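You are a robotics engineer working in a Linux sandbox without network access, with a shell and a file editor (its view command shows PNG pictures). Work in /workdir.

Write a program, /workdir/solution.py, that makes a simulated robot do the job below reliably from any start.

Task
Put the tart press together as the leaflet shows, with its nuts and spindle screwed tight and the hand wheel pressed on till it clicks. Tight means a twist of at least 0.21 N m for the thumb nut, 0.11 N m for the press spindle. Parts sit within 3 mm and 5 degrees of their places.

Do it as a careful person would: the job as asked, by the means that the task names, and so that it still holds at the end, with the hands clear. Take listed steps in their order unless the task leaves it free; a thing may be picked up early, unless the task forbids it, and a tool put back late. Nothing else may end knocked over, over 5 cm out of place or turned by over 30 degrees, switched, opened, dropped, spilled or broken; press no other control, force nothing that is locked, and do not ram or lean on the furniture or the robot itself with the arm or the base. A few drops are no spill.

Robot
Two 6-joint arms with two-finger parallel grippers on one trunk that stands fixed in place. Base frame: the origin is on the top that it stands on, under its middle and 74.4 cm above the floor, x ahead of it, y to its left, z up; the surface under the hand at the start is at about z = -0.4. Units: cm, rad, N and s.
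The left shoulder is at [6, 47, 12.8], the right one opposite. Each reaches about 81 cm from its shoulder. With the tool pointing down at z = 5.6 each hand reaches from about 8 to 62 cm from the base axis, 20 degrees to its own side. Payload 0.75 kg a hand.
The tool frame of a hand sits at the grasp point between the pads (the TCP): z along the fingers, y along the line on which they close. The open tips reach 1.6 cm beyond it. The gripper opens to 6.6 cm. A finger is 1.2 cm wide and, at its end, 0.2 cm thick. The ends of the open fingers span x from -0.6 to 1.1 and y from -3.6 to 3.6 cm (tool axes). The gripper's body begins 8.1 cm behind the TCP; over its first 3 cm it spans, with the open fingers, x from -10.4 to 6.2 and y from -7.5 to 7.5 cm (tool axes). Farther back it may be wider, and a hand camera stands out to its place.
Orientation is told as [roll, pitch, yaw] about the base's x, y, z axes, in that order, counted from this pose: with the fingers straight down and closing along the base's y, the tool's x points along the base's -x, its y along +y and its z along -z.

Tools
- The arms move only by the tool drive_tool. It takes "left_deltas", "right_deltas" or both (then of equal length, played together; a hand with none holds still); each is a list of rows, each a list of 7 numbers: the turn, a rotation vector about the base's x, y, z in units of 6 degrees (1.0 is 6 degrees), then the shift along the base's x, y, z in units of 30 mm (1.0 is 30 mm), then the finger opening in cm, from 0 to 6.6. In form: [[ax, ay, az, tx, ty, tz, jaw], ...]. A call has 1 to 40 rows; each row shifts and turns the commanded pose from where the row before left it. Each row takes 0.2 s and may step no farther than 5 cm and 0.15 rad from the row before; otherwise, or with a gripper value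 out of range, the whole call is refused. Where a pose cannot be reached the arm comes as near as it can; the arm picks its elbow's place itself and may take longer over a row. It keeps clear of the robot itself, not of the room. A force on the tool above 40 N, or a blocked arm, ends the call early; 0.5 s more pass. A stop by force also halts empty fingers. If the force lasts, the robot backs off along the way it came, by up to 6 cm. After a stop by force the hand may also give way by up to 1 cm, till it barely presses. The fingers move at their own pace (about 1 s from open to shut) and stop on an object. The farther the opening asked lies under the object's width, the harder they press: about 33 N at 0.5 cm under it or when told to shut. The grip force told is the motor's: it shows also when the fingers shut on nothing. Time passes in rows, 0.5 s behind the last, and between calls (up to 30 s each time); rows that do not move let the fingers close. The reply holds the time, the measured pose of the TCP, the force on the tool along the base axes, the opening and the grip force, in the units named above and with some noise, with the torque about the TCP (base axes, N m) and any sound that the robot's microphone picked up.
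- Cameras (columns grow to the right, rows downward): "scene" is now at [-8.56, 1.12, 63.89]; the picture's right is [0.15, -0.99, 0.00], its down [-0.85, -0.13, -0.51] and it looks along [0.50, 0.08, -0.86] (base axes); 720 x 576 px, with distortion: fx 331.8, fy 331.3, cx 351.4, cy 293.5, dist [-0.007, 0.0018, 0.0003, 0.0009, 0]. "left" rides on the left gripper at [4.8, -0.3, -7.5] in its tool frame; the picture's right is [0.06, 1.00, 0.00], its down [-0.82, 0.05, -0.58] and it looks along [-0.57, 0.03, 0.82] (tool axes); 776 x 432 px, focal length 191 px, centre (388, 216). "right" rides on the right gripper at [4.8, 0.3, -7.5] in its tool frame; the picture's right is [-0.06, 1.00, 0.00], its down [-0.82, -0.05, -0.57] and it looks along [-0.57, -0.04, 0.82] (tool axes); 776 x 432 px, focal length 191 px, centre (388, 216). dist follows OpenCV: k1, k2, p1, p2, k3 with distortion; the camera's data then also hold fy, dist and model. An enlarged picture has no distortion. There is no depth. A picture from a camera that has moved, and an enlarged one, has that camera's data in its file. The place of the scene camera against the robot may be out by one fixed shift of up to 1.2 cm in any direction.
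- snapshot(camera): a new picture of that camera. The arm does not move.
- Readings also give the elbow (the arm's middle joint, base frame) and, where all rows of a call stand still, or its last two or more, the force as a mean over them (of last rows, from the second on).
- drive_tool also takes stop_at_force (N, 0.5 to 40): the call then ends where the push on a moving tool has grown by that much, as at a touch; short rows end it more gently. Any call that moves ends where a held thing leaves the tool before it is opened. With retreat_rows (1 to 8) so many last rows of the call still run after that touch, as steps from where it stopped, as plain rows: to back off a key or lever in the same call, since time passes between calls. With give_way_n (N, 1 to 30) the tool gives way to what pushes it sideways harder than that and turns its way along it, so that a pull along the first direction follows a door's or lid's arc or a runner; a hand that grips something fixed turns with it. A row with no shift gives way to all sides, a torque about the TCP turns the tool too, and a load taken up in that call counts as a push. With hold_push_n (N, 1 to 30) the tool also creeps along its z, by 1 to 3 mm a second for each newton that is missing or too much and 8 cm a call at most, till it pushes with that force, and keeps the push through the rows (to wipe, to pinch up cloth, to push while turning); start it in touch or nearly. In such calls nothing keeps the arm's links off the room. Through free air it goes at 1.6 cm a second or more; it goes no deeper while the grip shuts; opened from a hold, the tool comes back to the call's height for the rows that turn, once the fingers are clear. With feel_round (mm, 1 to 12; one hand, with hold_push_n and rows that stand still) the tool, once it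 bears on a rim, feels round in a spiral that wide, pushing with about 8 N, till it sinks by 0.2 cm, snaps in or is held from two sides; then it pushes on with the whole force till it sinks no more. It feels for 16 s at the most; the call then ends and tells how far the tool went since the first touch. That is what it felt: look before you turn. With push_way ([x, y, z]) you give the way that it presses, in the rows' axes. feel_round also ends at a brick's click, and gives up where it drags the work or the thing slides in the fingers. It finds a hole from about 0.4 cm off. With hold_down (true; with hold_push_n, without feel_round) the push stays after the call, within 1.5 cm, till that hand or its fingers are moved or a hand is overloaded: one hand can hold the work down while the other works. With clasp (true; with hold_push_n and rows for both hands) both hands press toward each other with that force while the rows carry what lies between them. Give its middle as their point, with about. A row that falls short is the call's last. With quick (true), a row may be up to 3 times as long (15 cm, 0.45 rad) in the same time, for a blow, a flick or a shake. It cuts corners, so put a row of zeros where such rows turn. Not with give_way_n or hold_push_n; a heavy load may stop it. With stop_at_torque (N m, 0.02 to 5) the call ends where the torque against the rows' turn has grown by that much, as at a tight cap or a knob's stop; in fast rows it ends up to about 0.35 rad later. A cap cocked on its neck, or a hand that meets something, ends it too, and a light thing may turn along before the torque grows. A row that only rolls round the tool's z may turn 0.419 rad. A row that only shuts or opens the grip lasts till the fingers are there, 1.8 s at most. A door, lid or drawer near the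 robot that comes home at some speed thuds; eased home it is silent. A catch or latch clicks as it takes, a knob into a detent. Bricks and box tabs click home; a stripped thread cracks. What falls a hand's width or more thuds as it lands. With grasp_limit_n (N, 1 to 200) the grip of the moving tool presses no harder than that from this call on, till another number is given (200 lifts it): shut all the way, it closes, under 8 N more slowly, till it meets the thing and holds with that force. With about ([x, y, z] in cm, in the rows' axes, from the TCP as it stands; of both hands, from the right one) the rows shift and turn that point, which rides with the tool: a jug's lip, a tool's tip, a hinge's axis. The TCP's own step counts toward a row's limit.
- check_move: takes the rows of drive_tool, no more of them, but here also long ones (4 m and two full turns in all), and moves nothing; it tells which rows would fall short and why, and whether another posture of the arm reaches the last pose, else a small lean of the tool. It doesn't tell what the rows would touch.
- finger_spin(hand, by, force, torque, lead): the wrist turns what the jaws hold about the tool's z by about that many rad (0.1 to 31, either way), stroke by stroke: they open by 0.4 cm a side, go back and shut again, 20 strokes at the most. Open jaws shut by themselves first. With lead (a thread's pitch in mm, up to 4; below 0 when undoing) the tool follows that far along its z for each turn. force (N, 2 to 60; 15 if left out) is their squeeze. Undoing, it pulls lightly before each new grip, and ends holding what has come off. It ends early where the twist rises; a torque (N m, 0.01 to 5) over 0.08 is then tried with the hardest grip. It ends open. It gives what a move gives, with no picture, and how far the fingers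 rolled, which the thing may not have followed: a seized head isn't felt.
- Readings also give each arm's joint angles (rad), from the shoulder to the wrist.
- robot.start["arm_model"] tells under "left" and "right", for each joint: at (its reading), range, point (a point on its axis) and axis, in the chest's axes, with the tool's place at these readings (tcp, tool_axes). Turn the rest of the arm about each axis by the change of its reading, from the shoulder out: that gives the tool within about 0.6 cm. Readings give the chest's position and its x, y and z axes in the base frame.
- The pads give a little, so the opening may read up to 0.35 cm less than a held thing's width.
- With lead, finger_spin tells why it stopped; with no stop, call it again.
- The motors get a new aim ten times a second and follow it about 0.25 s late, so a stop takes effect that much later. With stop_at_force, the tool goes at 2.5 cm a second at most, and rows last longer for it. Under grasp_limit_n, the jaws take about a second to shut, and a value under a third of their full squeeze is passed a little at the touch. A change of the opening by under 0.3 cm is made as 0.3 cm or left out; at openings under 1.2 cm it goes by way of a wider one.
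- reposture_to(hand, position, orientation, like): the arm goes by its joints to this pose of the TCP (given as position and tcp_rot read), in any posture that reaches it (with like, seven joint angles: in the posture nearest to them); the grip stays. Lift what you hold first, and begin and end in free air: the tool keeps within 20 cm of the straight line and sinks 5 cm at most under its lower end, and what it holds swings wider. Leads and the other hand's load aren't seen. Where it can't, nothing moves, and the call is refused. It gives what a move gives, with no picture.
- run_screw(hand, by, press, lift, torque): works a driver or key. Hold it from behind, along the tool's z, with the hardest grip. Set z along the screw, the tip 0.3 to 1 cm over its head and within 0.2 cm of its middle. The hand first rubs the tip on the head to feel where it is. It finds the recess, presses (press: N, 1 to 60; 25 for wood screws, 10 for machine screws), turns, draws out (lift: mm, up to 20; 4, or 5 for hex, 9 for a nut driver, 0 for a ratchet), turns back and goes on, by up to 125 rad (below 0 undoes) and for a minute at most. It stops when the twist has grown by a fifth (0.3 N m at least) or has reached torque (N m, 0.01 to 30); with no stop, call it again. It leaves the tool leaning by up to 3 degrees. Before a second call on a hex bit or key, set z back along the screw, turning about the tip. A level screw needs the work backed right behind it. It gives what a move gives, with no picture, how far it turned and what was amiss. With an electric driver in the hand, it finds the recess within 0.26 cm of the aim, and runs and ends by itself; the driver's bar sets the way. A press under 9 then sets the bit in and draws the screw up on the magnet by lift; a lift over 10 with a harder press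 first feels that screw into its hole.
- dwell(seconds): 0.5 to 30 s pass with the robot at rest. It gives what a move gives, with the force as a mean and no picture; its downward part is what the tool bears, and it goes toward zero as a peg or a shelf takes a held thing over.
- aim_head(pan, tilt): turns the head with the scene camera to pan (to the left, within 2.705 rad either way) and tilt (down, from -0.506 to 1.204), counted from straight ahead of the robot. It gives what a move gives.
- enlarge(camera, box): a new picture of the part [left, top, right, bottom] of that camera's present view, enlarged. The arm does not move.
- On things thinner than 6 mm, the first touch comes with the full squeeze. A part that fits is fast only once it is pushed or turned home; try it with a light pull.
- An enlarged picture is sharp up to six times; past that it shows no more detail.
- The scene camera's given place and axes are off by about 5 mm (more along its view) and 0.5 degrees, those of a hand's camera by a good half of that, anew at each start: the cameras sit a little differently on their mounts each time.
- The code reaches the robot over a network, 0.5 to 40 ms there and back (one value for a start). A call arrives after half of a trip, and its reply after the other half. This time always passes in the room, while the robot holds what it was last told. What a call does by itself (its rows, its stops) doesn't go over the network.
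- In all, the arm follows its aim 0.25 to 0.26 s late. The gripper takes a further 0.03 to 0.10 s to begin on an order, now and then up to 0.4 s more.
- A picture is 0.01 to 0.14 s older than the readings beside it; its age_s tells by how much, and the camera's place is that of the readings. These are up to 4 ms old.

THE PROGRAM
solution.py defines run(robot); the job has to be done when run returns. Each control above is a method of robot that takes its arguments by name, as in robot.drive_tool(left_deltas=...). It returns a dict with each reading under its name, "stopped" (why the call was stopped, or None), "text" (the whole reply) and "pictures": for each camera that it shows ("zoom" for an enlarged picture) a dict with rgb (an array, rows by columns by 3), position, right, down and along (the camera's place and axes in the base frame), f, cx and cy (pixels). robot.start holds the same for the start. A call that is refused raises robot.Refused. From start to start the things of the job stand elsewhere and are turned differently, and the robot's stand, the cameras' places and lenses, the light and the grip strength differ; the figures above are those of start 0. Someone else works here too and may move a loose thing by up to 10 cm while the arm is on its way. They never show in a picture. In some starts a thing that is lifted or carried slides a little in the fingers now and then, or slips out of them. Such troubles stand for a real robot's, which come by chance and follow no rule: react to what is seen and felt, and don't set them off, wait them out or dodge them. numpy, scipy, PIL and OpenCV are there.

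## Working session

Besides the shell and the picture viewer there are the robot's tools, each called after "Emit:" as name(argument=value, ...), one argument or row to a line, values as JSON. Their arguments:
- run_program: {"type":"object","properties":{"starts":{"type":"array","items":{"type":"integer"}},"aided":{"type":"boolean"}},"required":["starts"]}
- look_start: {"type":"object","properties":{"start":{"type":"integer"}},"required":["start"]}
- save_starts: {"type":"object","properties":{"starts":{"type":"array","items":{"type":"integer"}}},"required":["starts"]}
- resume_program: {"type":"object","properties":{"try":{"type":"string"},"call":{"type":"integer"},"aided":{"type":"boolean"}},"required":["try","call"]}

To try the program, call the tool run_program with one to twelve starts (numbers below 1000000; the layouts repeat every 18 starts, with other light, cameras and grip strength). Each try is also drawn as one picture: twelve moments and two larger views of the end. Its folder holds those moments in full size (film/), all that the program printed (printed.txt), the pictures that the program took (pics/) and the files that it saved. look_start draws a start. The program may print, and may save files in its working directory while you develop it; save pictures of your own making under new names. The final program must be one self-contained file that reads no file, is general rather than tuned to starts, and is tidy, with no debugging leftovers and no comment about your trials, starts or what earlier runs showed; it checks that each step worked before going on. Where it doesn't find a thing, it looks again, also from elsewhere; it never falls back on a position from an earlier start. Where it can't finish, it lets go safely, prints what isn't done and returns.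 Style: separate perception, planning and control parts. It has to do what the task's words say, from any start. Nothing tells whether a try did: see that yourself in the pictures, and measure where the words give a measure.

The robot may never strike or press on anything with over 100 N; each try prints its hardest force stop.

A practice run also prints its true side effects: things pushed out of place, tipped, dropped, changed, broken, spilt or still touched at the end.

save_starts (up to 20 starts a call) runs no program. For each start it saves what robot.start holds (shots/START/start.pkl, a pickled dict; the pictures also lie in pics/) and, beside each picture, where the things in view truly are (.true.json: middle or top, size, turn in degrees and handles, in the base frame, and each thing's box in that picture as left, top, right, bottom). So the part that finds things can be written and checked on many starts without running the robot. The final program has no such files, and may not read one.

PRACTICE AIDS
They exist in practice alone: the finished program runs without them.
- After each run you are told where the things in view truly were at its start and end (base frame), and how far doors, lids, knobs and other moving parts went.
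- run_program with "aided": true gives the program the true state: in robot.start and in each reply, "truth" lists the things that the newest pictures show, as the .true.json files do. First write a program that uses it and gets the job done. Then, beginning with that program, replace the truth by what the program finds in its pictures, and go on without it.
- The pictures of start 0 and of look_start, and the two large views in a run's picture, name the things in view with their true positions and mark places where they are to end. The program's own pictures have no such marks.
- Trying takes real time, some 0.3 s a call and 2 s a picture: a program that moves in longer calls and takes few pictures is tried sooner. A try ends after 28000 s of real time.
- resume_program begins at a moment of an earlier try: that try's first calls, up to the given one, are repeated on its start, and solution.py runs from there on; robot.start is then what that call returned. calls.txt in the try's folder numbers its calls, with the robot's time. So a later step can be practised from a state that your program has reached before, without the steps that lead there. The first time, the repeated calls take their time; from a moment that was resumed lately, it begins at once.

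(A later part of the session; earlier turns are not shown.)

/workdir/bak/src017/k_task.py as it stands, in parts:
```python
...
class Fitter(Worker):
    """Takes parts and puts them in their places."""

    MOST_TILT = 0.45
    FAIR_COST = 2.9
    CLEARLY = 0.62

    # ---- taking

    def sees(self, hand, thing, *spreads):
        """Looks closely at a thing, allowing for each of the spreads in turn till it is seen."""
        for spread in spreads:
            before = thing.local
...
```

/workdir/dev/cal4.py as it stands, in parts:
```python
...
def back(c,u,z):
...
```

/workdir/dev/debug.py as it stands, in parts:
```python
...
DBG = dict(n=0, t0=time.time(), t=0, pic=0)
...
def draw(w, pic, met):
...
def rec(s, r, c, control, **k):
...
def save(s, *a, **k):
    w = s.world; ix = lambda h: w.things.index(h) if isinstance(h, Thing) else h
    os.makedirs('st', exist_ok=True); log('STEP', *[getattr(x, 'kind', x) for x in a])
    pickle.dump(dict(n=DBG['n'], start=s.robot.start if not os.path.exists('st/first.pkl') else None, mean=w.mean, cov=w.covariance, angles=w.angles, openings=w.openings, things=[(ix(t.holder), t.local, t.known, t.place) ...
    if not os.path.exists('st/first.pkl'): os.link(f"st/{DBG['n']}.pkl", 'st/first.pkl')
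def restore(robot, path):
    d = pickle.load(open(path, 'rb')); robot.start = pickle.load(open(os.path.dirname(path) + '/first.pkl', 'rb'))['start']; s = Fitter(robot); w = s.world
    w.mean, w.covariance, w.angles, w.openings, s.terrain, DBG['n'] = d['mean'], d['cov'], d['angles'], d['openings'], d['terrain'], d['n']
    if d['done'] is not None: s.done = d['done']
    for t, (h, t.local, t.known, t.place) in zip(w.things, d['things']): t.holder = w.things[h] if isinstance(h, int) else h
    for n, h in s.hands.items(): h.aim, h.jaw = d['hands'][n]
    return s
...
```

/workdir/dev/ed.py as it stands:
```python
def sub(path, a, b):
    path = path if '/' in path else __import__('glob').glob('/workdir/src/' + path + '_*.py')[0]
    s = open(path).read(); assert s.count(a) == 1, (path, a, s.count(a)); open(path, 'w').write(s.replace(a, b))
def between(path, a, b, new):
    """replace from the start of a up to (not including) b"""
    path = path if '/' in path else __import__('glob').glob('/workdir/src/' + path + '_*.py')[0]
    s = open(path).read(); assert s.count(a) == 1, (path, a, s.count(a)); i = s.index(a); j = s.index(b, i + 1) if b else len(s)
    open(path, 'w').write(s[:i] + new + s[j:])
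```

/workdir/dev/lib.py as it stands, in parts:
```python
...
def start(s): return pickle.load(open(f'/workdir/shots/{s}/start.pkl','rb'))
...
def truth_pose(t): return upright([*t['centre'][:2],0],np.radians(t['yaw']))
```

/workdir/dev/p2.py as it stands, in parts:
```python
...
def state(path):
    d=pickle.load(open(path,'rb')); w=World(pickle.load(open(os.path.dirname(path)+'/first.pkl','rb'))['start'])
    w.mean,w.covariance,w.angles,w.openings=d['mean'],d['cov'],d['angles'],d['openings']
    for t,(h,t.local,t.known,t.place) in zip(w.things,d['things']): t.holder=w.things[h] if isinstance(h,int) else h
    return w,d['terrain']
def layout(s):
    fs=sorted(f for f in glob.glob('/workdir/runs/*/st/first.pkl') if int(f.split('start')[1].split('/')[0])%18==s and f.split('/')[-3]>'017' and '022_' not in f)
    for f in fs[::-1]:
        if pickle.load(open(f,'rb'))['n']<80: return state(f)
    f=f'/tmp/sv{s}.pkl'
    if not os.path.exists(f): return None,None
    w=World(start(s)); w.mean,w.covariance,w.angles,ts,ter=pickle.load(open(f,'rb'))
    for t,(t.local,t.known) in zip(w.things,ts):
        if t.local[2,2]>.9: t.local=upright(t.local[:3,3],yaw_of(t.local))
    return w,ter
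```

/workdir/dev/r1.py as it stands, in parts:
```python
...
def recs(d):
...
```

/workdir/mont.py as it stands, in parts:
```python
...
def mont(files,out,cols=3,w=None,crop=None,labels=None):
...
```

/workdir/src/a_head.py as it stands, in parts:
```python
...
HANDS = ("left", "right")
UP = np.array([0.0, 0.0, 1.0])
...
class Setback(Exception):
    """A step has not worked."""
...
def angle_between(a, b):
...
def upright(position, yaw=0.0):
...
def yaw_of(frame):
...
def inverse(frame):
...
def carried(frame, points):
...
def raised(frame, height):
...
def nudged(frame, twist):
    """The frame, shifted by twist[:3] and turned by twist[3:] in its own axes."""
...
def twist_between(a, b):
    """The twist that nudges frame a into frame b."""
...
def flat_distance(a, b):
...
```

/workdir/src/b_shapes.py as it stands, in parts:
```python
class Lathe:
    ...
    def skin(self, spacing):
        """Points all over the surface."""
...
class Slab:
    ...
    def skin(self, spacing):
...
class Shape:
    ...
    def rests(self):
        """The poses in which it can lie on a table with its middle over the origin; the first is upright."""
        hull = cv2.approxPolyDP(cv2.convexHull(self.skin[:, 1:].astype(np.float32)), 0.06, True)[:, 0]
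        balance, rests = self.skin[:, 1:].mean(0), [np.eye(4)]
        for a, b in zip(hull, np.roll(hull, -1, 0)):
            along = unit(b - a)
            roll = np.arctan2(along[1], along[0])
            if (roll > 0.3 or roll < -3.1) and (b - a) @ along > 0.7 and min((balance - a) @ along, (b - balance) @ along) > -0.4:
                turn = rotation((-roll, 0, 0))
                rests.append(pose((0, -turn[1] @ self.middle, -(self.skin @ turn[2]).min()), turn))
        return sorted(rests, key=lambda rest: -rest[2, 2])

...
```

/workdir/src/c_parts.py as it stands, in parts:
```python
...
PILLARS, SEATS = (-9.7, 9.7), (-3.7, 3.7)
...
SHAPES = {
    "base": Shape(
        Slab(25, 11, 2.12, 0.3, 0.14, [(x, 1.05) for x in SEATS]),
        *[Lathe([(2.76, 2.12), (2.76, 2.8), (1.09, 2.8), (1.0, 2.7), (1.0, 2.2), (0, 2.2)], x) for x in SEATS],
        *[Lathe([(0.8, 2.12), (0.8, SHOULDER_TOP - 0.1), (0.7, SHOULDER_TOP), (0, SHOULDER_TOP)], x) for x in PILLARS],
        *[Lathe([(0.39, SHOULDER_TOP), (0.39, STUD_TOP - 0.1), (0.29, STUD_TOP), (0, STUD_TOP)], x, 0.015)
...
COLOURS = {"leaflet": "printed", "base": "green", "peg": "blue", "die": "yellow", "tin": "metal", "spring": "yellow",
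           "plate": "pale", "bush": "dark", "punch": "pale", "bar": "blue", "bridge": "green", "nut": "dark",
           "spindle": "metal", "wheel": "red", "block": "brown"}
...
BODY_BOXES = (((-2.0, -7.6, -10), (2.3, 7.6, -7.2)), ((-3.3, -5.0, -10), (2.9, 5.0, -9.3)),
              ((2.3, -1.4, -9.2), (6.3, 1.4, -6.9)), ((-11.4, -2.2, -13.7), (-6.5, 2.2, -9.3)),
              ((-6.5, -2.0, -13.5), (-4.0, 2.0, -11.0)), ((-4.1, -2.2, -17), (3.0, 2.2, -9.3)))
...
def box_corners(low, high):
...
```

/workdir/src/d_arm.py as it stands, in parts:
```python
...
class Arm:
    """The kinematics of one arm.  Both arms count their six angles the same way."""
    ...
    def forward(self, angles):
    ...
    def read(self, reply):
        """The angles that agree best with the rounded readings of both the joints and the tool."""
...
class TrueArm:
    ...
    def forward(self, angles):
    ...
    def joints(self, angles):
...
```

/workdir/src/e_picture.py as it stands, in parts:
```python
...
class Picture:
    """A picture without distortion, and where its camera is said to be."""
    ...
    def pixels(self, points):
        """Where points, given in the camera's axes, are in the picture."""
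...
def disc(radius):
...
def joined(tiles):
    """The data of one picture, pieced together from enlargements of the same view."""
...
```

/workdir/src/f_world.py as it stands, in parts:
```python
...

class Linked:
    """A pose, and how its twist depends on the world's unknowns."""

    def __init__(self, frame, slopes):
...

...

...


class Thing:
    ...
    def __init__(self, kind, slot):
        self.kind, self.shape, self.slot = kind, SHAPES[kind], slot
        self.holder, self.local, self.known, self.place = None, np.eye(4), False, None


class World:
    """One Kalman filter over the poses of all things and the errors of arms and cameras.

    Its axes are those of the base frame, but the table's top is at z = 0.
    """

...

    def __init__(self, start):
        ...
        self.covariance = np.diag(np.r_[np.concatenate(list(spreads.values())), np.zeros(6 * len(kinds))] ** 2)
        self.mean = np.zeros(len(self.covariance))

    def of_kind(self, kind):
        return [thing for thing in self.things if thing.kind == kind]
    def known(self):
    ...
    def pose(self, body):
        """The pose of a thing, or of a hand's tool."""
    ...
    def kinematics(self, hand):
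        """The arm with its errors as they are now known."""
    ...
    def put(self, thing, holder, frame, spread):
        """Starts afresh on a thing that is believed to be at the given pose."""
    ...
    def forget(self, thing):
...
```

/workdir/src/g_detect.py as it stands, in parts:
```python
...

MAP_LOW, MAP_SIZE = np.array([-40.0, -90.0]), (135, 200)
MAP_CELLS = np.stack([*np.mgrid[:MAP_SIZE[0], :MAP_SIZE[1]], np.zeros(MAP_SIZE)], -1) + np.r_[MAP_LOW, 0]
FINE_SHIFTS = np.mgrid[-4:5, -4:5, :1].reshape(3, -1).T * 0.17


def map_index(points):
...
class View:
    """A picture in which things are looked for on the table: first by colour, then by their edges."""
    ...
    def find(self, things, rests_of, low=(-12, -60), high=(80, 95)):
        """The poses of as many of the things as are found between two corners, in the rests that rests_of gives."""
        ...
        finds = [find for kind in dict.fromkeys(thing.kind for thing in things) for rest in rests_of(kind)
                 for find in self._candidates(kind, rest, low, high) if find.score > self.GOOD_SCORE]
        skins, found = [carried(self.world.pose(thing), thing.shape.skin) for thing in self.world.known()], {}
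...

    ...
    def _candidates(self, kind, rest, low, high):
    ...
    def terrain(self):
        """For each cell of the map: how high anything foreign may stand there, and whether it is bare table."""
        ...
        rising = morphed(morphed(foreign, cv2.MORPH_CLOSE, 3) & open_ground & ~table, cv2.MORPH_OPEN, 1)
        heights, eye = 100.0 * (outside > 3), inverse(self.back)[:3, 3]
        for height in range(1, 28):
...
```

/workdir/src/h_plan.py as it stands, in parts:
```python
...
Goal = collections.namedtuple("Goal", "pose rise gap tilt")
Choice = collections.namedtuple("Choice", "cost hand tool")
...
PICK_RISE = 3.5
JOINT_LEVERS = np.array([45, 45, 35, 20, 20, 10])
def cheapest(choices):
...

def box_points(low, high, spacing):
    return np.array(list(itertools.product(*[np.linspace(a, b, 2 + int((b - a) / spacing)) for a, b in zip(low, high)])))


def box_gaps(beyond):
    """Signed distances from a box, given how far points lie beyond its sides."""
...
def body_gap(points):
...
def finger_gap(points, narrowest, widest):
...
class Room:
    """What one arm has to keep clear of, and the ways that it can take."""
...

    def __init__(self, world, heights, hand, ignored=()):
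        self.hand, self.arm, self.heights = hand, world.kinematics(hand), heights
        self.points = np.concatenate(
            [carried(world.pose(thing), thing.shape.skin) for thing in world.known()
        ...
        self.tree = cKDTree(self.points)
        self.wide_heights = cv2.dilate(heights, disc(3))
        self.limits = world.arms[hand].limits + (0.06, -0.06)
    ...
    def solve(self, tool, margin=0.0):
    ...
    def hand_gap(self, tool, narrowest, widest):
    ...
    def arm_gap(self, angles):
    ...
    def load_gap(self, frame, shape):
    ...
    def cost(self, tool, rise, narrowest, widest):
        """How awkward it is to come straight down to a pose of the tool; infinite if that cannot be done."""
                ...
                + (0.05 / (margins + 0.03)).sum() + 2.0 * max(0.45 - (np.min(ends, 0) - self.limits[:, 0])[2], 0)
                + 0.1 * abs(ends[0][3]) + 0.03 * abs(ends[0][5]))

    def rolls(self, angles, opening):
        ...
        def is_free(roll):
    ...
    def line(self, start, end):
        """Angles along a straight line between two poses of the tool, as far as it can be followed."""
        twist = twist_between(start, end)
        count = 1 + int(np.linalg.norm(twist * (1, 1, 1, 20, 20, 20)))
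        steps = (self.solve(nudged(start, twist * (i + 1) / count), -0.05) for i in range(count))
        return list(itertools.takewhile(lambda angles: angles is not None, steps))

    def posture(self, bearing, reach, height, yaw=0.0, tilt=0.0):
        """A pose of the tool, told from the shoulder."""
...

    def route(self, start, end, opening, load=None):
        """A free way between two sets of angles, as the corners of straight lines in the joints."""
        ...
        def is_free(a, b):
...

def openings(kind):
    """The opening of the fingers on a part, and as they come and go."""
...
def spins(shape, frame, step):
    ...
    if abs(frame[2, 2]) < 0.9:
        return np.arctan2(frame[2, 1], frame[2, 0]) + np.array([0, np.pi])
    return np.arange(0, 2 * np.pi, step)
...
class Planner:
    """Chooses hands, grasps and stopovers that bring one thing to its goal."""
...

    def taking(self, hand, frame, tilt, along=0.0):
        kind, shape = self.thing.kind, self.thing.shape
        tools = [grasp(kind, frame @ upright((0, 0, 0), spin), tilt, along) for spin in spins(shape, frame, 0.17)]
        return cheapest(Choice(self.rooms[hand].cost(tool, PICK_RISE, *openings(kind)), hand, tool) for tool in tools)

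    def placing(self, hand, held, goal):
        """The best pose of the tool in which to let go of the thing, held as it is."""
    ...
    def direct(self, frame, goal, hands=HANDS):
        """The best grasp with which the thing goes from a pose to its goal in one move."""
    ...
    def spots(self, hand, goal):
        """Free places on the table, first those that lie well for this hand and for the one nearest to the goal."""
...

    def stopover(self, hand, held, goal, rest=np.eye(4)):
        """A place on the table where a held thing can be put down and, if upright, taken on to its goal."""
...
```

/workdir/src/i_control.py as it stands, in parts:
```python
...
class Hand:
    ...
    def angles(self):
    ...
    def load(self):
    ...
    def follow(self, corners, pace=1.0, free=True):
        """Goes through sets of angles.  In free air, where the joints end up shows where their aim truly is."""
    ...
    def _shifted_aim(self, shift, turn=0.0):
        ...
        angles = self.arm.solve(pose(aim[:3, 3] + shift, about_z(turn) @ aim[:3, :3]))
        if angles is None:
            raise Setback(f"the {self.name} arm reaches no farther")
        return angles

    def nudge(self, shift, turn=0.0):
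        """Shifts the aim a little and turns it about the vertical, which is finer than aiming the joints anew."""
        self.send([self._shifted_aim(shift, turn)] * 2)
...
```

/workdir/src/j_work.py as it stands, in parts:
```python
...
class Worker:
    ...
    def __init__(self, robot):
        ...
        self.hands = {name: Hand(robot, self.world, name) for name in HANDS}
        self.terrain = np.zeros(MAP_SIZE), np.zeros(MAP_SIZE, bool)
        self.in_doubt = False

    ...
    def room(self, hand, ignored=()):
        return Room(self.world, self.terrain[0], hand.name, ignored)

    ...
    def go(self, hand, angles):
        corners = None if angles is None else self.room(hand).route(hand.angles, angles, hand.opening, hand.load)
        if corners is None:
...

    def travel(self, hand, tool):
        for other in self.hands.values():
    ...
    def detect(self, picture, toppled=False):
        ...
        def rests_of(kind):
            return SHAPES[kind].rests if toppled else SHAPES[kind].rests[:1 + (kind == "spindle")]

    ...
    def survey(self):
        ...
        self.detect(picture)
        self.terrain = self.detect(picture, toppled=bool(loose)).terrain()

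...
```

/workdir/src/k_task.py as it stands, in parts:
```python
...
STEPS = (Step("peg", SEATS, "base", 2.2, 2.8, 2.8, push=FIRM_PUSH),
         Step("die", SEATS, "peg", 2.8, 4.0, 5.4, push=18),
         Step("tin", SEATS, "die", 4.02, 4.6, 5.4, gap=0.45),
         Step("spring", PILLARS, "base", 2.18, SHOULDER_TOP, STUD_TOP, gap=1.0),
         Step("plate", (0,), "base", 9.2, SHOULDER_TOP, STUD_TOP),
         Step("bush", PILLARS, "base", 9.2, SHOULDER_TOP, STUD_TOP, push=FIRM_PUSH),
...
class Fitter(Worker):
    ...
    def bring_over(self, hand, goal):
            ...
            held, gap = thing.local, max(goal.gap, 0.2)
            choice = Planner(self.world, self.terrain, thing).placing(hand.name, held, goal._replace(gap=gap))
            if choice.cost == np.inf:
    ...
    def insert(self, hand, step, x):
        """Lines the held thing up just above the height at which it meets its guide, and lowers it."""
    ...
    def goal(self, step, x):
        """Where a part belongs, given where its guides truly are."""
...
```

View /tmp/m.png

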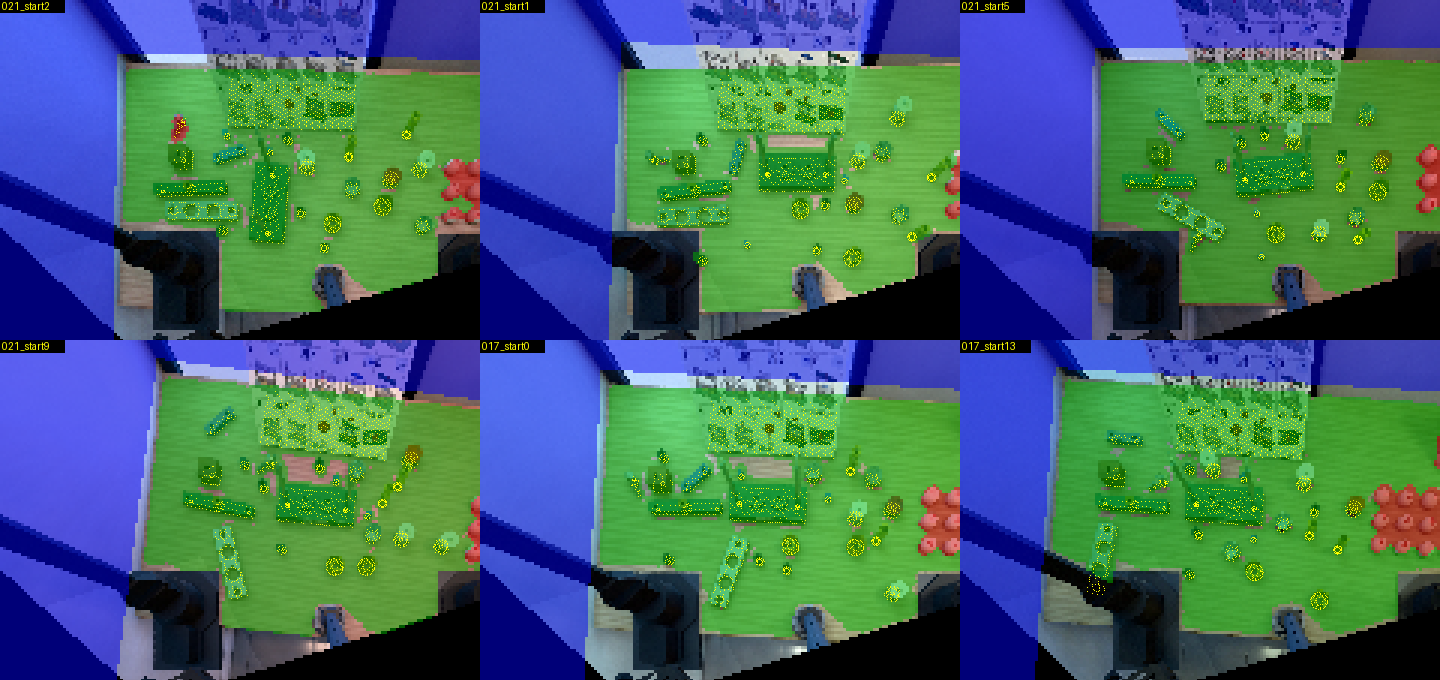

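```bash
cd /workdir && ls runs/021_start2; cat dev/r1.py | head; cat > /tmp/a.py <<'E'
exec(open('/workdir/dev/p2.py').read())
w,(H,bare)=state('runs/021_start2/st/first.pkl')
f=open('runs/021_start2/rec.pkl','rb')
while True:
    try: r=pickle.load(f)
    except EOFError: break
    if r['r']['stopped']:
        T=r['tool']; print(r['n'],r['r']['stopped'],r['q'],T[:3,3],r['r']['left_ft_force'],r['r']['left_elbow'])
        print(np.concatenate([carried(T,box_corners(*b)) for b in BODY_BOXES]).max(0), w.kinematics('left').joints(r['q'])[:4])
for x in (0,20,40,60): 
    i=int(x-MAP_LOW[0]); print(x, np.flatnonzero(bare[i]).max()+MAP_LOW[1], np.flatnonzero(H[i]>50).min()+MAP_LOW[1])
E
python /tmp/a.py
```

```text
calls.txt
film
film.png
log.txt
ov
pics
printed.txt
rec.pkl
solution.py
st
import sys,pickle; sys.path.insert(0,'dev')
from lib import *
from plot import plot
def recs(d):
    out=[]
    with open(d+'/rec.pkl','rb') as f:
        while True:
            try: out.append(pickle.load(f))
            except EOFError: return out
if __name__=='__main__':
34 stopped in row 3 (left hand): the force on the tool passed its limit at 49 N (the readings are from after the stop); the commanded pose is now the measured one [ 1.02 -0.61  2.06 -0.1   1.72  0.05] [15.56 61.04 24.8 ] [2.7, 2.1, 8.4] [-0.5, 36.41, 40.69]
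[23.79 71.67 41.84] [[ 5.87 46.76 12.98]
 [ 5.87 46.76 12.98]
 [-0.99 36.21 40.86]
 [15.35 61.07 44.76]]
0 35.0 72.0
20 53.0 72.0
40 67.0 71.0
60 67.0 71.0
```

```bash
cd /workdir && sed -i 's/100.0 \* (outside > 3)/100.0 * (outside > 1)/' src/g_detect.py && cat > dev/t7.py <<'E'
exec(open('/workdir/dev/p2.py').read())
ims=[]; kind=sys.argv[1]
for d in sys.argv[2:]:
    w,(H,bare)=state(f'runs/{d}/st/first.pkl')
    pic=Picture('scene',joined([load(f) for f in sorted(glob.glob(f'runs/{d}/pics/*zoom.png'))[:6]]))
    t=w.of_kind(kind)[0]; P=w.pose(t); a=draw(w,pic,[t],scale=3,cover=False); w.forget(t)
    v=View(w,pic); c=sorted(v._candidates(kind,t.shape.rests[kind=='spindle'],(-12,-60),(80,95)),key=lambda f:-f.score)
    print(d,carried(P,t.shape.middle).round(1),[(round(f.score,2),*carried(f.pose,t.shape.middle)[:2].round(1).tolist()) for f in c[:4]])
    u,vv=pic.pixels(carried(v.back@P,t.shape.middle)).astype(int)
    m=cv2.resize(np.dstack([v.masks[COLOURS[kind]]*255]*3).astype(np.uint8)[vv-45:vv+45,u-45:u+45],None,fx=3,fy=3)
    ims.append(np.vstack([a[3*vv-135:3*vv+135,3*u-135:3*u+135],m]))
mont(ims,'/tmp/m.png',6,labels=sys.argv[2:])
E
python dev/t7.py spindle 021_start2 021_start1 021_start5 021_start9 017_start0 017_start13 2>&1 | sed 's/np.float64//g'
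```

```text
021_start2 [51.9 49.6  1.2] [((0.61), 52.0, 49.5), ((0.6), 51.9, 49.5), ((0.55), 52.0, 49.6), ((0.54), 51.9, 49.3)]
021_start1 [41.  49.6  1.2] [((0.67), 41.0, 49.6), ((0.61), 40.8, 49.6), ((0.6), 40.8, 49.6), ((0.6), 40.7, 49.6)]
021_start5 [14.  30.9  1.2] [((0.79), 14.0, 30.9), ((0.77), 14.0, 30.9), ((0.77), 14.0, 30.9), ((0.56), 14.0, 30.9)]
021_start9 [52.  20.6  1.2] [((0.73), 51.9, 20.5), ((0.73), 52.0, 20.5), ((0.71), 52.0, 20.5), ((0.71), 52.0, 20.6)]
017_start0 [45.6 57.3  1.1] [((0.67), 45.5, 57.2), ((0.66), 45.5, 57.2), ((0.62), 45.6, 57.3), ((0.49), 44.0, 56.6)]
017_start13 [46.1 43.1  1.2] [((0.65), 46.1, 43.1), ((0.58), 45.6, 42.9), ((0.54), 45.6, 42.9), ((0.54), 45.6, 42.8)]
```

View /tmp/m.png

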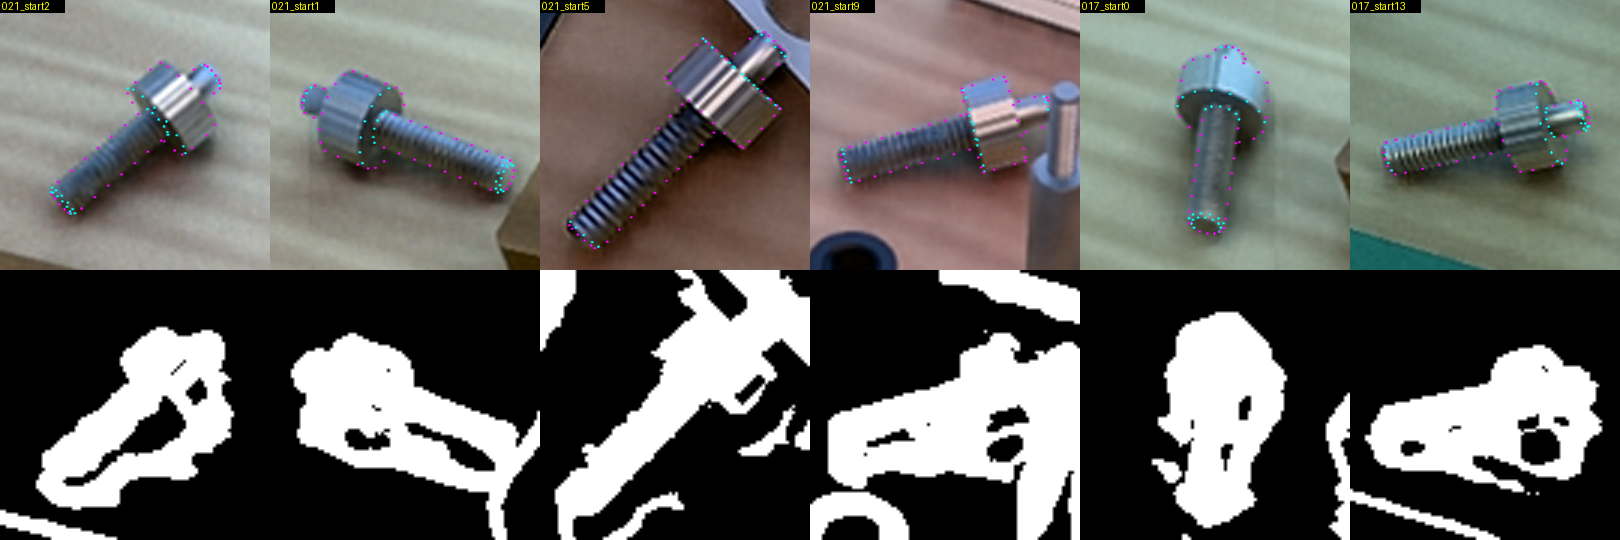

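```bash
cd /workdir && cat > /tmp/a.py <<'E'
exec(open('/workdir/dev/p2.py').read())
a=Arm(start(0),'left'); print(a.upper,a.fore,a.tool,a.kink,a.shoulder)
ims=[]
for s in range(18):
    ts={}
    for f in glob.glob(f'shots/{s}/pics/*.true.json'):
        j=json.load(open(f)); j=j.get('things',j) if isinstance(j,dict) else j
        for t in j: ts[t['name'],tuple(t['centre'])]=t
    b=[t for t in ts.values() if 'base' in t['name']]
    if not b: print(s,'none'); continue
    B=truth_pose(b[0]); 
    print(s,B[:2,3],b[0]['yaw'],'L',[round(flat_distance(carried(B,(x,0,0)),(6,47)),1) for x in(-9.7,0,9.7)],'R',[round(flat_distance(carried(B,(x,0,0)),(6,-47)),1) for x in(-9.7,0,9.7)])
E
python /tmp/a.py
```

```text
30.591894351282008 30.000618326961195 19.98149143582631 0.19597488135235608 [ 6.   47.01 12.81]
0 [39.3 13.4] -93.0 L [41.4, 47.3, 54.3] R [77.8, 69.0, 60.4]
1 [36.1  3.9] -90.0 L [45.0, 52.6, 60.8] R [67.7, 59.1, 51.0]
2 [26.  19.3] 176.0 L [41.1, 34.2, 28.9] R [72.0, 69.3, 67.8]
3 [31.3  5.9] 77.0 L [55.6, 48.3, 41.9] R [49.2, 58.6, 68.1]
4 [38.3 36.7] -88.0 L [32.0, 33.9, 38.3] R [98.7, 89.7, 80.9]
5 [35.2  4.9] -84.0 L [43.0, 51.2, 59.9] R [67.7, 59.6, 51.9]
6 [39.7  8.2] -85.0 L [43.9, 51.4, 59.5] R [72.7, 64.7, 57.2]
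7 [39.8 10.7] 62.0 L [53.6, 49.6, 47.3] R [57.2, 66.9, 76.6]
8 [39.3  7.9] -172.0 L [57.1, 51.4, 46.9] R [70.7, 64.2, 58.6]
9 [38.   4.1] -95.0 L [46.7, 53.5, 61.1] R [69.1, 60.3, 51.8]
10 [38.5  5.2] -95.0 L [46.3, 52.9, 60.4] R [70.3, 61.5, 53.0]
11 [38.6  2.4] -95.0 L [48.4, 55.2, 62.9] R [67.9, 59.2, 50.9]
12 [36.7  9. ] -88.0 L [41.5, 48.9, 56.9] R [72.4, 63.9, 55.7]
13 [39.1 21.2] -94.0 L [37.4, 42.0, 48.1] R [84.9, 75.8, 66.9]
14 [33.1 13. ] -92.0 L [36.7, 43.5, 51.2] R [74.9, 65.8, 57.0]
15 [32.2  5.9] -84.0 L [40.3, 48.7, 57.6] R [67.4, 59.0, 51.1]
16 [35.8 11.4] -88.0 L [39.2, 46.4, 54.4] R [74.2, 65.6, 57.3]
17 [34.7 11.2] -98.0 L [39.9, 45.9, 53.0] R [74.2, 64.9, 55.8]
```

```bash
cd /workdir && python - <<'E'
import sys; sys.path.insert(0,'/workdir/dev')
from ed import *
sub('b','''        """The poses in which it can lie on a table with its middle over the origin; the first is upright."""''','''        """The poses in which it can lie on a table with its middle over the origin; first the most upright."""''')
sub('b','''        balance, rests = self.skin[:, 1:].mean(0), [np.eye(4)]
''','''        balance = self.skin[:, 1:].mean(0)
        rests = [np.eye(4)] if self.skin[self.skin[:, 2] < 0.05, 1].max() > 0.1 * self.height else []
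''')
sub('j','''            return SHAPES[kind].rests if toppled else SHAPES[kind].rests[:1 + (kind == "spindle")]''','''            return SHAPES[kind].rests if toppled else SHAPES[kind].rests[:1]''')
sub('g','''if find.score > self.GOOD_SCORE]''','''
                 if find.score > self.GOOD_SCORE - 0.05 * (kind == "spindle")]''')
sub('g','''low, high) 
''','''low, high)
''')
sub('h','''        return np.arctan2(frame[2, 1], frame[2, 0]) + np.array([0, np.pi])''','''        return np.arctan2(frame[2, 1], frame[2, 0]) + np.add.outer((0, np.pi), (0, 0.2, -0.2, 0.4, -0.4)).ravel()''')
sub('h','''        return cheapest(Choice(self.rooms[hand].cost(tool, PICK_RISE, *openings(kind)), hand, tool) for tool in tools)''','''        return cheapest(Choice(self.rooms[hand].cost(tool, PICK_RISE, *openings(kind)) + 2 * abs(tool[2, 1]), hand, tool)
                        for tool in tools)''')
E
cat > /tmp/a.py <<'E'
exec(open('/workdir/dev/p2.py').read())
print({k:[round(np.degrees(angle_between(r[:3,2],UP))) for r in s.rests] for k,s in SHAPES.items()})
for s in range(18):
    w,ter=layout(s)
    if w is None: continue
    for st in STEPS[:-2]:
        for x,t in zip(st.places,w.of_kind(st.kind)): w.put(t,w.base,w.pose(w.base)@pose((x,0,st.foot)),np.zeros(6))
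    t=w.of_kind('spindle')[0]; p=Planner(w,ter,t); g=Goal(w.pose(w.block),4.9,0,1.25); t0=time.time()
    c=p.direct(w.pose(t),g)
    print(s,c.hand,round(c.cost,1),c.hand and np.degrees([angle_between(-c.tool[:3,2],UP),angle_between(-c.tool[:3,2],w.pose(t)[:3,2]),c.tool[2,1]]).round(),round(time.time()-t0,1))
E
python /tmp/a.py; ls runs/021_start9/st runs/021_start1/st; grep -n ' ! ' runs/021_start9/log.txt | cut -c1-100
```

```text
{'base': [0, 109], 'peg': [0, 90, 180], 'die': [0, 90, 180], 'tin': [0, 63, 180], 'spring': [0, 90, 180], 'plate': [0, 90, 180], 'bush': [0, 67, 90, 180], 'punch': [0, 65, 76, 155, 180], 'bar': [0, 90, 180], 'bridge': [0, 90, 113, 179], 'nut': [0, 90, 180], 'spindle': [79, 90], 'wheel': [0, 47, 90, 180], 'block': [0, 90, 180], 'leaflet': [0, 90, 180]}
0 left 3.6 [34. 45. -0.] 0.3
1 left 3.9 [25. 54.  0.] 0.2
2 None inf None 0.1
4 left 5.0 [28. 54. 11.] 0.5
5 left 2.9 [55. 24.  0.] 0.5
6 left 3.1 [44. 36. -0.] 0.4
7 left 3.0 [55. 24. 11.] 0.5
9 left 6.2 [21. 63. 11.] 0.2
12 None inf None 0.0
13 left 3.8 [45. 36. 11.] 0.5
16 left 5.1 [ 27.  54. -11.] 0.3
runs/021_start1/st:
30.pkl
58.pkl
first.pkl

runs/021_start9/st:
150.pkl
30.pkl
69.pkl
first.pkl
```

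```bash
cd /workdir && python - <<'E'
import sys,re; sys.path.insert(0,'/workdir/dev')
from ed import *
sub('b','''        balance = self.skin[:, 1:].mean(0)
        rests = [np.eye(4)] if self.skin[self.skin[:, 2] < 0.05, 1].max() > 0.1 * self.height else []
''','''        balance, rests = self.skin[:, 1:].mean(0), [np.eye(4)]
''')
sub('b','''        return sorted(rests, key=lambda rest: -rest[2, 2])''','''        rests.sort(key=lambda rest: -rest[2, 2])
        stands = self.skin[self.skin[:, 2] < 0.05, 1].max() > 0.1 * self.height
        return rests if stands else rests[1:2]''')
# the map moves in front of World
sub('g','''MAP_LOW, MAP_SIZE = np.array([-40.0, -90.0]), (135, 200)
MAP_CELLS = np.stack([*np.mgrid[:MAP_SIZE[0], :MAP_SIZE[1]], np.zeros(MAP_SIZE)], -1) + np.r_[MAP_LOW, 0]
''','')
sub('f','''class Linked:''','''MAP_LOW, MAP_SIZE = np.array([-40.0, -90.0]), (135, 200)
MAP_CELLS = np.stack([*np.mgrid[:MAP_SIZE[0], :MAP_SIZE[1]], np.zeros(MAP_SIZE)], -1) + np.r_[MAP_LOW, 0]


class Linked:''')
sub('f','''    Its axes are those of the base frame, but the table's top is at z = 0.
''','''    Its axes are those of the base frame, but the table's top is at z = 0.  Beside it there is a map of how high
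    foreign things stand and where the table is bare, and a list of the postures in which something went wrong.
''')
sub('f','''        self.mean = np.zeros(len(self.covariance))
''','''        self.mean = np.zeros(len(self.covariance))
        self.heights, self.bare, self.mishaps = np.zeros(MAP_SIZE), np.zeros(MAP_SIZE, bool), []
''')
sub('f','''None, np.eye(4), False, None
''','''None, np.eye(4), False, None
        self.stopovers = 0
''')
between('h','''    def __init__(self, world, heights, hand, ignored=()):''','''        self.points = np.concatenate(''','''    def __init__(self, world, hand, ignored=()):
        self.hand, self.arm, self.heights, self.mishaps = hand, world.kinematics(hand), world.heights, world.mishaps
''')
sub('h','cv2.dilate(heights, disc(3))','cv2.dilate(self.heights, disc(3))')
sub('h','''                + 0.1 * abs(ends[0][3]) + 0.03 * abs(ends[0][5]))''','''                + 0.1 * abs(ends[0][3]) + 0.03 * abs(ends[0][5])
                + sum(0.8 * np.exp(-3 * ((ends[1] - angles) ** 2).sum()) for angles in self.mishaps))''')
between('h','''    def route(self, start, end, opening, load=None):''','''def openings(kind):''','''
class Router:
    """Finds a free way between two sets of angles, as the corners of straight lines in the joints."""

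    def __init__(self, room, start, end, opening, load):
        self.room, self.opening, self.load = room, opening, load
        self.ends = [(angles, self.gap(angles)) for angles in (start, end)]
        self.is_free = functools.lru_cache(maxsize=None)(self._is_free)

    def gap(self, angles):
        room, tool = self.room, self.room.arm.forward(angles)
        return min(room.hand_gap(tool, self.opening, self.opening), room.arm_gap(angles) + 1.0,
                   room.load_gap(tool @ self.load.local, self.load.shape) if self.load else np.inf)

    def _is_free(self, a, b):
        """Whether a line keeps a good gap, which may shrink toward that at the way's ends."""
        steps = np.linspace(b, a, 3 + int(length_of([a, b]) / 2))
        return all(self.gap(steps[i]) >= min([1.5] + [gap - 0.1 + 0.12 * length_of([steps[i], at]) for at, gap in self.ends])
                   for i in sorted(range(len(steps)), key=lambda i: i % 4))

    def is_open(self, way):
        return all(self.is_free(tuple(a), tuple(b)) for a, b in zip(way, way[1:]))

    def ways_up(self, angles):
        """The plain ways from a posture into the open: straight up, and on to postures high over the table."""
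        room, tool = self.room, self.room.arm.forward(angles)
        reach = flat_distance(tool[:3, 3], room.arm.shoulder)
        lifts = [room.solve(raised(tool, height - tool[2, 3])) for height in (14, 22, 29) if height > tool[2, 3] + 1]
        hubs = [room.solve(room.posture(angles[0], hub, height))
                for hub, height in ((np.clip(reach - 4, 22, 48), 24), (np.clip(reach - 8, 26, 42), 32), (24, 24))]
        lifts = [lift for lift in lifts if lift is not None and np.abs(lift - angles).max() < 2]
        hubs = [np.r_[hub[:5], roll] for hub in hubs if hub is not None for roll in (angles[5], 0)]
        return ([[angles]] + [[angles, stop] for stop in lifts + hubs]
                + [[angles, lift, hub] for lift in lifts[-2:] for hub in hubs])

    def grope(self, angles, dice):
        """A way of random steps that leads higher and into more room."""
        way = [angles]
        for _ in range(dice.integers(1, 5)):
            steps = np.clip(way[-1] + dice.normal(0, 1, (60, 6)) * dice.uniform(1, 5, (60, 1)) / JOINT_LEVERS,
                            *self.room.limits.T)
            steps = sorted(steps, key=lambda step: -self.room.arm.forward(step)[2, 3] - 5 * self.gap(step))
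            way += itertools.islice((step for step in steps if self.is_open([way[-1], step])), 1)
        return way

    def route(self):
        dice, stems = np.random.default_rng(len(self.room.mishaps)), [[angles] for angles, _ in self.ends]
        outs, backs = [], []
        for _ in range(8):
            for ways, stem in zip((outs, backs), stems):
                ways += [stem[:-1] + way for way in self.ways_up(stem[-1])]
            pairs = sorted(itertools.product(outs, backs), key=lambda pair: length_of(pair[0] + pair[1][::-1]))
            for out, back in pairs:
                if self.is_open(out) and self.is_open(back) and self.is_open([out[-1], back[-1]]):
                    return out[1:] + back[::-1]
            for ways in (outs, backs):
                ways[:] = [way for way in ways if dice.random() < 0.4 and self.is_open(way)]
            stems = [self.grope(angles, dice) for angles, _ in self.ends]
        raise Setback(f"there is no free way for the {self.room.hand} arm")


''')
sub('h','''def box_points(low, high, spacing):''','''def length_of(way):
    return np.linalg.norm(np.diff(way, axis=0) * JOINT_LEVERS, axis=1).sum()


def box_points(low, high, spacing):''')
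between('h','''    FAIR_COST = 2.9''','''    def taking(''','''    def __init__(self, world, thing):
        self.thing, self.bare = thing, world.bare
        self.rooms = {hand: Room(world, hand, [thing]) for hand in HANDS}
        self.fair_cost = 2.9 + 2 * thing.stopovers + 2.2 * (thing.kind == "spindle")

''')
between('h','''    def stopover(self''',None,'''    def stopover(self, hand, held, goal, rest, most_cost):
        """A place on the table for a held thing.  If it rests there as laid out, it can be taken on to its goal."""
        shape, room = self.thing.shape, self.rooms[hand]
        standing = rest[2, 2] > 0.99
        yaws = [0.0] if shape.round and standing else np.arange(0, np.pi * (2 - standing), np.pi / 6)
        for spot, yaw in itertools.product(self.spots(hand, goal), yaws):
            stop = Goal(upright(spot, yaw) @ rest, PICK_RISE, 0.0, np.pi)
            skin = carried(stop.pose, shape.skin)
            if (self.bare[map_index(skin)].all() and room.tree.query(skin, distance_upper_bound=2)[0].min() > 1.5
                    and self.placing(hand, held, stop._replace(gap=0.2)).cost < 2.5
                    and (rest is not shape.rests[0] or self.direct(stop.pose, goal).cost < most_cost)):
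                return stop
        return None

    def indirect(self, frame, goal, most_cost):
        """A grasp that brings the thing to a stopover: nearer to its goal, or nearer to upright."""
        shape = self.thing.shape
        lean = angle_between(frame[:3, 2], UP)
        tilts = np.radians(np.arange(-180, 180, 9))
        alongs = (0.0,) if shape.round else (0.0, -2.0, 2.0, -4.0, 4.0)
        takings = [(abs(tilt), choice._replace(cost=choice.cost + 0.5 * abs(along)))
                   for tilt, along, hand in itertools.product(tilts[np.abs(np.abs(tilts) - lean) < 1.1], alongs, HANDS)
                   for choice in [self.taking(hand, frame, tilt, along)] if choice.cost < np.inf]
        for rest in shape.rests:
            next_lean = angle_between(rest[:3, 2], UP)
            fitting = [choice._replace(cost=choice.cost + 2 * max(abs(tilt - lean), abs(tilt - next_lean)))
                       for tilt, choice in takings if abs(tilt - next_lean) < 1.1]
            if rest is shape.rests[0] or next_lean < lean - 0.8:
                for choice in sorted(fitting, key=lambda choice: choice.cost)[:6 if most_cost == np.inf else 2]:
                    if self.stopover(choice.hand, inverse(choice.tool) @ frame, goal, rest, most_cost):
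                        return choice
        return None

    def first_grasp(self, frame, goal):
        """The grasp to begin with: for a single move, unless that is awkward and a stopover is to be had."""
        choice = self.direct(frame, goal)
        if choice.cost > self.fair_cost:
            choice = self.indirect(frame, goal, choice.cost - 0.8) or choice
        if choice.cost == np.inf:
            raise Setback(f"no grasp suits the {self.thing.kind}")
        return choice

    def next_stop(self, hand, held, goal):
        """Where a held thing goes next: to its goal, or to a stopover."""
        tilt, rests = angle_between(held[:3, 2], -UP), self.thing.shape.rests
        cost = self.placing(hand, held, goal._replace(gap=max(goal.gap, 0.2))).cost + 3 * tilt
        if tilt > goal.tilt + 0.15:
            cost = np.inf
        if cost > self.fair_cost - 0.4:
            for rest in rests if cost == np.inf else rests[:1]:
                stop = self.stopover(hand, held, goal, rest, cost - 0.4)
                if stop:
                    return stop
        if cost == np.inf:
            raise Setback(f"there is no place for the {self.thing.kind} as it is held")
        return goal


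class Berth:
    """Where the base is best slid so that upright hands reach its threads, what is in its way, and how to grip it."""

    THREADS = np.array([(0, 0, 23.5)] + [(x, 0, 20.0) for x in PILLARS])
    FOOTPRINT = np.array([12.5, 5.5])

    def __init__(self, world, origin):
        self.world, self.now = world, world.pose(world.base)
        self.arms = [world.kinematics(hand) for hand in HANDS]
        skins = {thing: carried(world.pose(thing), thing.shape.skin[::3]) for thing in world.known() if thing is not world.base}
        self.skins = {thing: skin for thing, skin in skins.items() if self.gap(self.now, skin) < 14}
        frames = [upright(origin[:3, 3] + (x, y, 0), yaw_of(origin) + turn) for turn in np.radians(np.arange(-24, 25, 6))
                  for x, y in itertools.product(np.linspace(-4.2, 4.2, 13), repeat=2) if np.hypot(x, y) < 4.3]
        self.pose, self.cost = self.now, self.strain(self.now) - 0.5
        for effort, frame in sorted(((self.strain(frame) + self.effort(frame), frame) for frame in frames), key=lambda pair: pair[0]):
            if effort < self.cost and effort + self.crowding(frame) < self.cost:
                self.pose, self.cost = frame, effort + self.crowding(frame)

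    def strain(self, frame):
        wrists = carried(frame, self.THREADS) + UP * self.arms[0].arm.tool
        slack = np.max([arm.arm.upper + arm.arm.fore - np.linalg.norm(wrists - arm.shoulder, axis=1) for arm in self.arms], 0)
        return (np.maximum(3.0 - slack, 0) ** 2 * 0.5 + np.maximum(1.3 - slack, 0) * 10).sum()

    def effort(self, frame):
        return np.linalg.norm(twist_between(self.now, frame) * (0.1, 0.1, 0, 0, 0, 1))

    def gap(self, frame, skin):
        return box_gaps(np.abs(carried(inverse(frame), skin)[:, :2]) - self.FOOTPRINT).min()

    def in_the_way(self, frame):
        halfway = nudged(self.now, twist_between(self.now, frame) / 2)
        return [thing for thing, skin in self.skins.items()
                if min(self.gap(frame, skin), self.gap(halfway, skin)) < min(1.2, self.gap(self.now, skin))]

    def crowding(self, frame):
        return (sum(np.inf if thing.kind in ("leaflet", "block") else 1.0 for thing in self.in_the_way(frame))
                + 0.2 * sum(np.clip(3 - self.gap(frame, skin), 0, 2) for skin in self.skins.values()))

    def grasp(self):
        """The best grip on one of the base's seats."""
        width, wide = openings("base")
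        choices = []
        for hand in HANDS:
            room = Room(self.world, hand)
            for x, spin in itertools.product(SEATS, np.arange(0, 2 * np.pi, 0.085)):
                start, end = (grasp("base", frame @ upright((x, 0, 0), spin), 0.0) for frame in (self.now, self.pose))
                if len(room.line(start, end)) == len(steps_between(start, end)) and room.solve(raised(end, PICK_RISE)) is not None:
                    choices.append(Choice(room.cost(start, PICK_RISE, width + 0.5, wide), hand, start))
        return cheapest(choices)
''')
sub('h','''        twist = twist_between(start, end)
        count = 1 + int(np.linalg.norm(twist * (1, 1, 1, 20, 20, 20)))
        steps = (self.solve(nudged(start, twist * (i + 1) / count), -0.05) for i in range(count))
''','''        steps = (self.solve(tool, -0.05) for tool in steps_between(start, end))
''')
sub('h','''def length_of(way):''','''def steps_between(start, end):
    twist = twist_between(start, end)
    count = 1 + int(np.linalg.norm(twist * (1, 1, 1, 20, 20, 20)))
    return [nudged(start, twist * (i + 1) / count) for i in range(count)]


def length_of(way):''')
sub('j','''        self.terrain = np.zeros(MAP_SIZE), np.zeros(MAP_SIZE, bool)
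        self.in_doubt = False''','''        self.in_doubt, self.last_goal = False, None''')
sub('j','Room(self.world, self.terrain[0], hand.name, ignored)','Room(self.world, hand.name, ignored)')
between('j','''        corners = None if angles is None''','''    def travel(''','''        if angles is None:
            raise Setback(f"the {hand.name} arm doesn't reach")
        self.last_goal = angles
        hand.follow(Router(self.room(hand), hand.angles, angles, hand.opening, hand.load).route(), 0.75 if hand.load else 1.0)

''')
sub('j','self.terrain = self.detect','self.world.heights, self.world.bare = self.detect')
s=open('src/k_task.py').read().replace('self.terrain, ',''); open('src/k_task.py','w').write(s)
sub('/workdir/dev/debug.py','terrain=s.terrain','terrain=(w.heights, w.bare)')
sub('/workdir/dev/debug.py','w.openings, s.terrain, DBG','w.openings, (w.heights, w.bare), DBG')
sub('/workdir/dev/p2.py',"    return w,d['terrain']","    w.heights,w.bare=d['terrain']; return w,d['terrain']")
sub('/workdir/dev/p2.py',"    return w,ter","    w.heights,w.bare=ter; return w,ter")
s=open('dev/x4.py').read().replace('f.terrain, ',''); open('dev/x4.py','w').write(s)
E
cat > /tmp/a.py <<'E'
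exec(open('/workdir/dev/p2.py').read())
for s in range(18):
    w,ter=layout(s)
    if w is None: continue
    t0=time.time(); b=Berth(w,w.pose(w.base)); 
    print(s,f'{b.strain(b.now):.1f} -> {b.strain(b.pose):.1f}',(b.pose-b.now)[:2,3],np.degrees(twist_between(b.now,b.pose)[5]).round(),[t.kind for t in b.in_the_way(b.pose)],b.grasp()[:2],round(time.time()-t0,1),end=' | ')
    for st in STEPS[:-2]:
        for x,t in zip(st.places,w.of_kind(st.kind)): w.put(t,w.base,w.pose(w.base)@pose((x,0,st.foot)),np.zeros(6))
    t=w.of_kind('spindle')[0]; p=Planner(w,t); g=Goal(w.pose(w.block),4.9,0,1.25); t0=time.time()
    try: c=p.first_grasp(w.pose(t),g); stop=p.next_stop(c.hand,inverse(c.tool)@w.pose(t),g)
    except Setback as e: print(e, w.pose(t)); continue
    print(c.hand,round(c.cost,1),c.hand and np.degrees([angle_between(-c.tool[:3,2],UP),angle_between(-c.tool[:3,2],w.pose(t)[:3,2]),c.tool[2,1]]).round(),stop is g or stop.pose[:2,3],round(time.time()-t0,1))
E
python /tmp/a.py 2>&1 | sed 's/np.float64//g'
```

```text
0 18.4 -> 0.1 [-2.1  1.4] -6.0 [] ((0.9817268420341054), 'left') 0.9 | left 3.6 [34. 45. -0.] True 0.4
1 20.2 -> 0.5 [-2.1  2.1] 0.0 [] ((1.0021970718454054), 'left') 1.0 | left 3.9 [25. 54.  0.] True 0.4
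2 0.0 -> 0.0 [0. 0.] 0.0 [] ((0.9901345037409557), 'left') 0.6 | no grasp suits the spindle [[-0.47  0.17  0.87 48.86]
 [-0.88 -0.09 -0.46 51.19]
 [ 0.   -0.98  0.19  0.52]
 [ 0.    0.    0.    1.  ]]
4 0.0 -> 0.0 [0. 0.] 0.0 [] ((0.9922635612715157), 'left') 0.6 | left 5.0 [28. 54. 11.] True 0.7
5 7.7 -> 0.1 [-2.8  0.7] -6.0 [] ((0.9909703958642003), 'left') 0.9 | left 2.9 [55. 24.  0.] True 0.7
6 52.7 -> 1.7 [-2.1  3.5] -24.0 [] ((0.9844685699272716), 'left') 0.8 | left 3.1 [44. 36. -0.] True 0.5
7 1.9 -> 0.0 [-1.4  1.4] 0.0 [] ((1.0037550324526063), 'left') 0.6 | left 3.0 [55. 24. 11.] True 0.7
9 32.7 -> 0.4 [-3.5  2.1] -12.0 [] ((1.026568393551314), 'left') 1.0 | left 0.6 [ 0. 81. -0.] [3.   8.56] 1.4
12 46.3 -> 0.4 [-3.5 -2.1] -18.0 [] ((0.9754108368436886), 'left') 0.8 | left 1.0 [11. 90. -0.] [0.   8.56] 2.0
13 0.0 -> 0.0 [0. 0.] 0.0 [] ((0.974177987523816), 'left') 0.6 | left 3.8 [45. 36. 11.] True 0.6
16 27.3 -> 0.2 [-2.1  3.5] 6.0 [] ((0.9683080174822866), 'left') 0.9 | left 5.1 [ 27.  54. -11.] True 0.4
```

```bash
cd /workdir && grep -l "arm was blocked" runs/*/log.txt; grep -h -B2 -A3 "arm was blocked\|at 43 N" runs/021*/log.txt | cut -c1-150; cat > /tmp/a.py <<'E'
exec(open('/workdir/dev/p2.py').read())
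from r1 import recs
for d in sorted(glob.glob('runs/02[12]*')):
    R=recs(d); w=World(start(int(d.split('start')[1])))
    for r in R:
        room=Room(w,r['hand']); a=w.arms[r['hand']]; off=np.linalg.norm(twist_between(a.forward(r['q']),a.forward(r['aim']))*(1,1,1,20,20,20))
        T=room.arm.forward(r['q']); J=room.arm.joints(r['q'])
        def gaps(P): 
            p=carried(inverse(T),P); line=np.linspace(J[2],J[3],11)
            return np.round([body_gap(p),finger_gap(p,3,3),cKDTree(P).query(line)[0].min()],1)
        g=gaps(room.TRUNK); g2=gaps(room.PEDESTAL+a.shoulder*(1,1,0))
        if off>2.2 or r['r']['stopped'] or min(g.min(),g2.min())<4: print(d[5:],r['n'],r['hand'],round(off,1),bool(r['r']['stopped']),T[:3,3].round(),r['q'].round(1),g,g2)
E
python /tmp/a.py | head -40
```

```text
runs/022_start3/log.txtTraceback (most recent call last):
  File "/tmp/a.py", line 2, in <module>
    from r1 import recs
ModuleNotFoundError: No module named 'r1'
```

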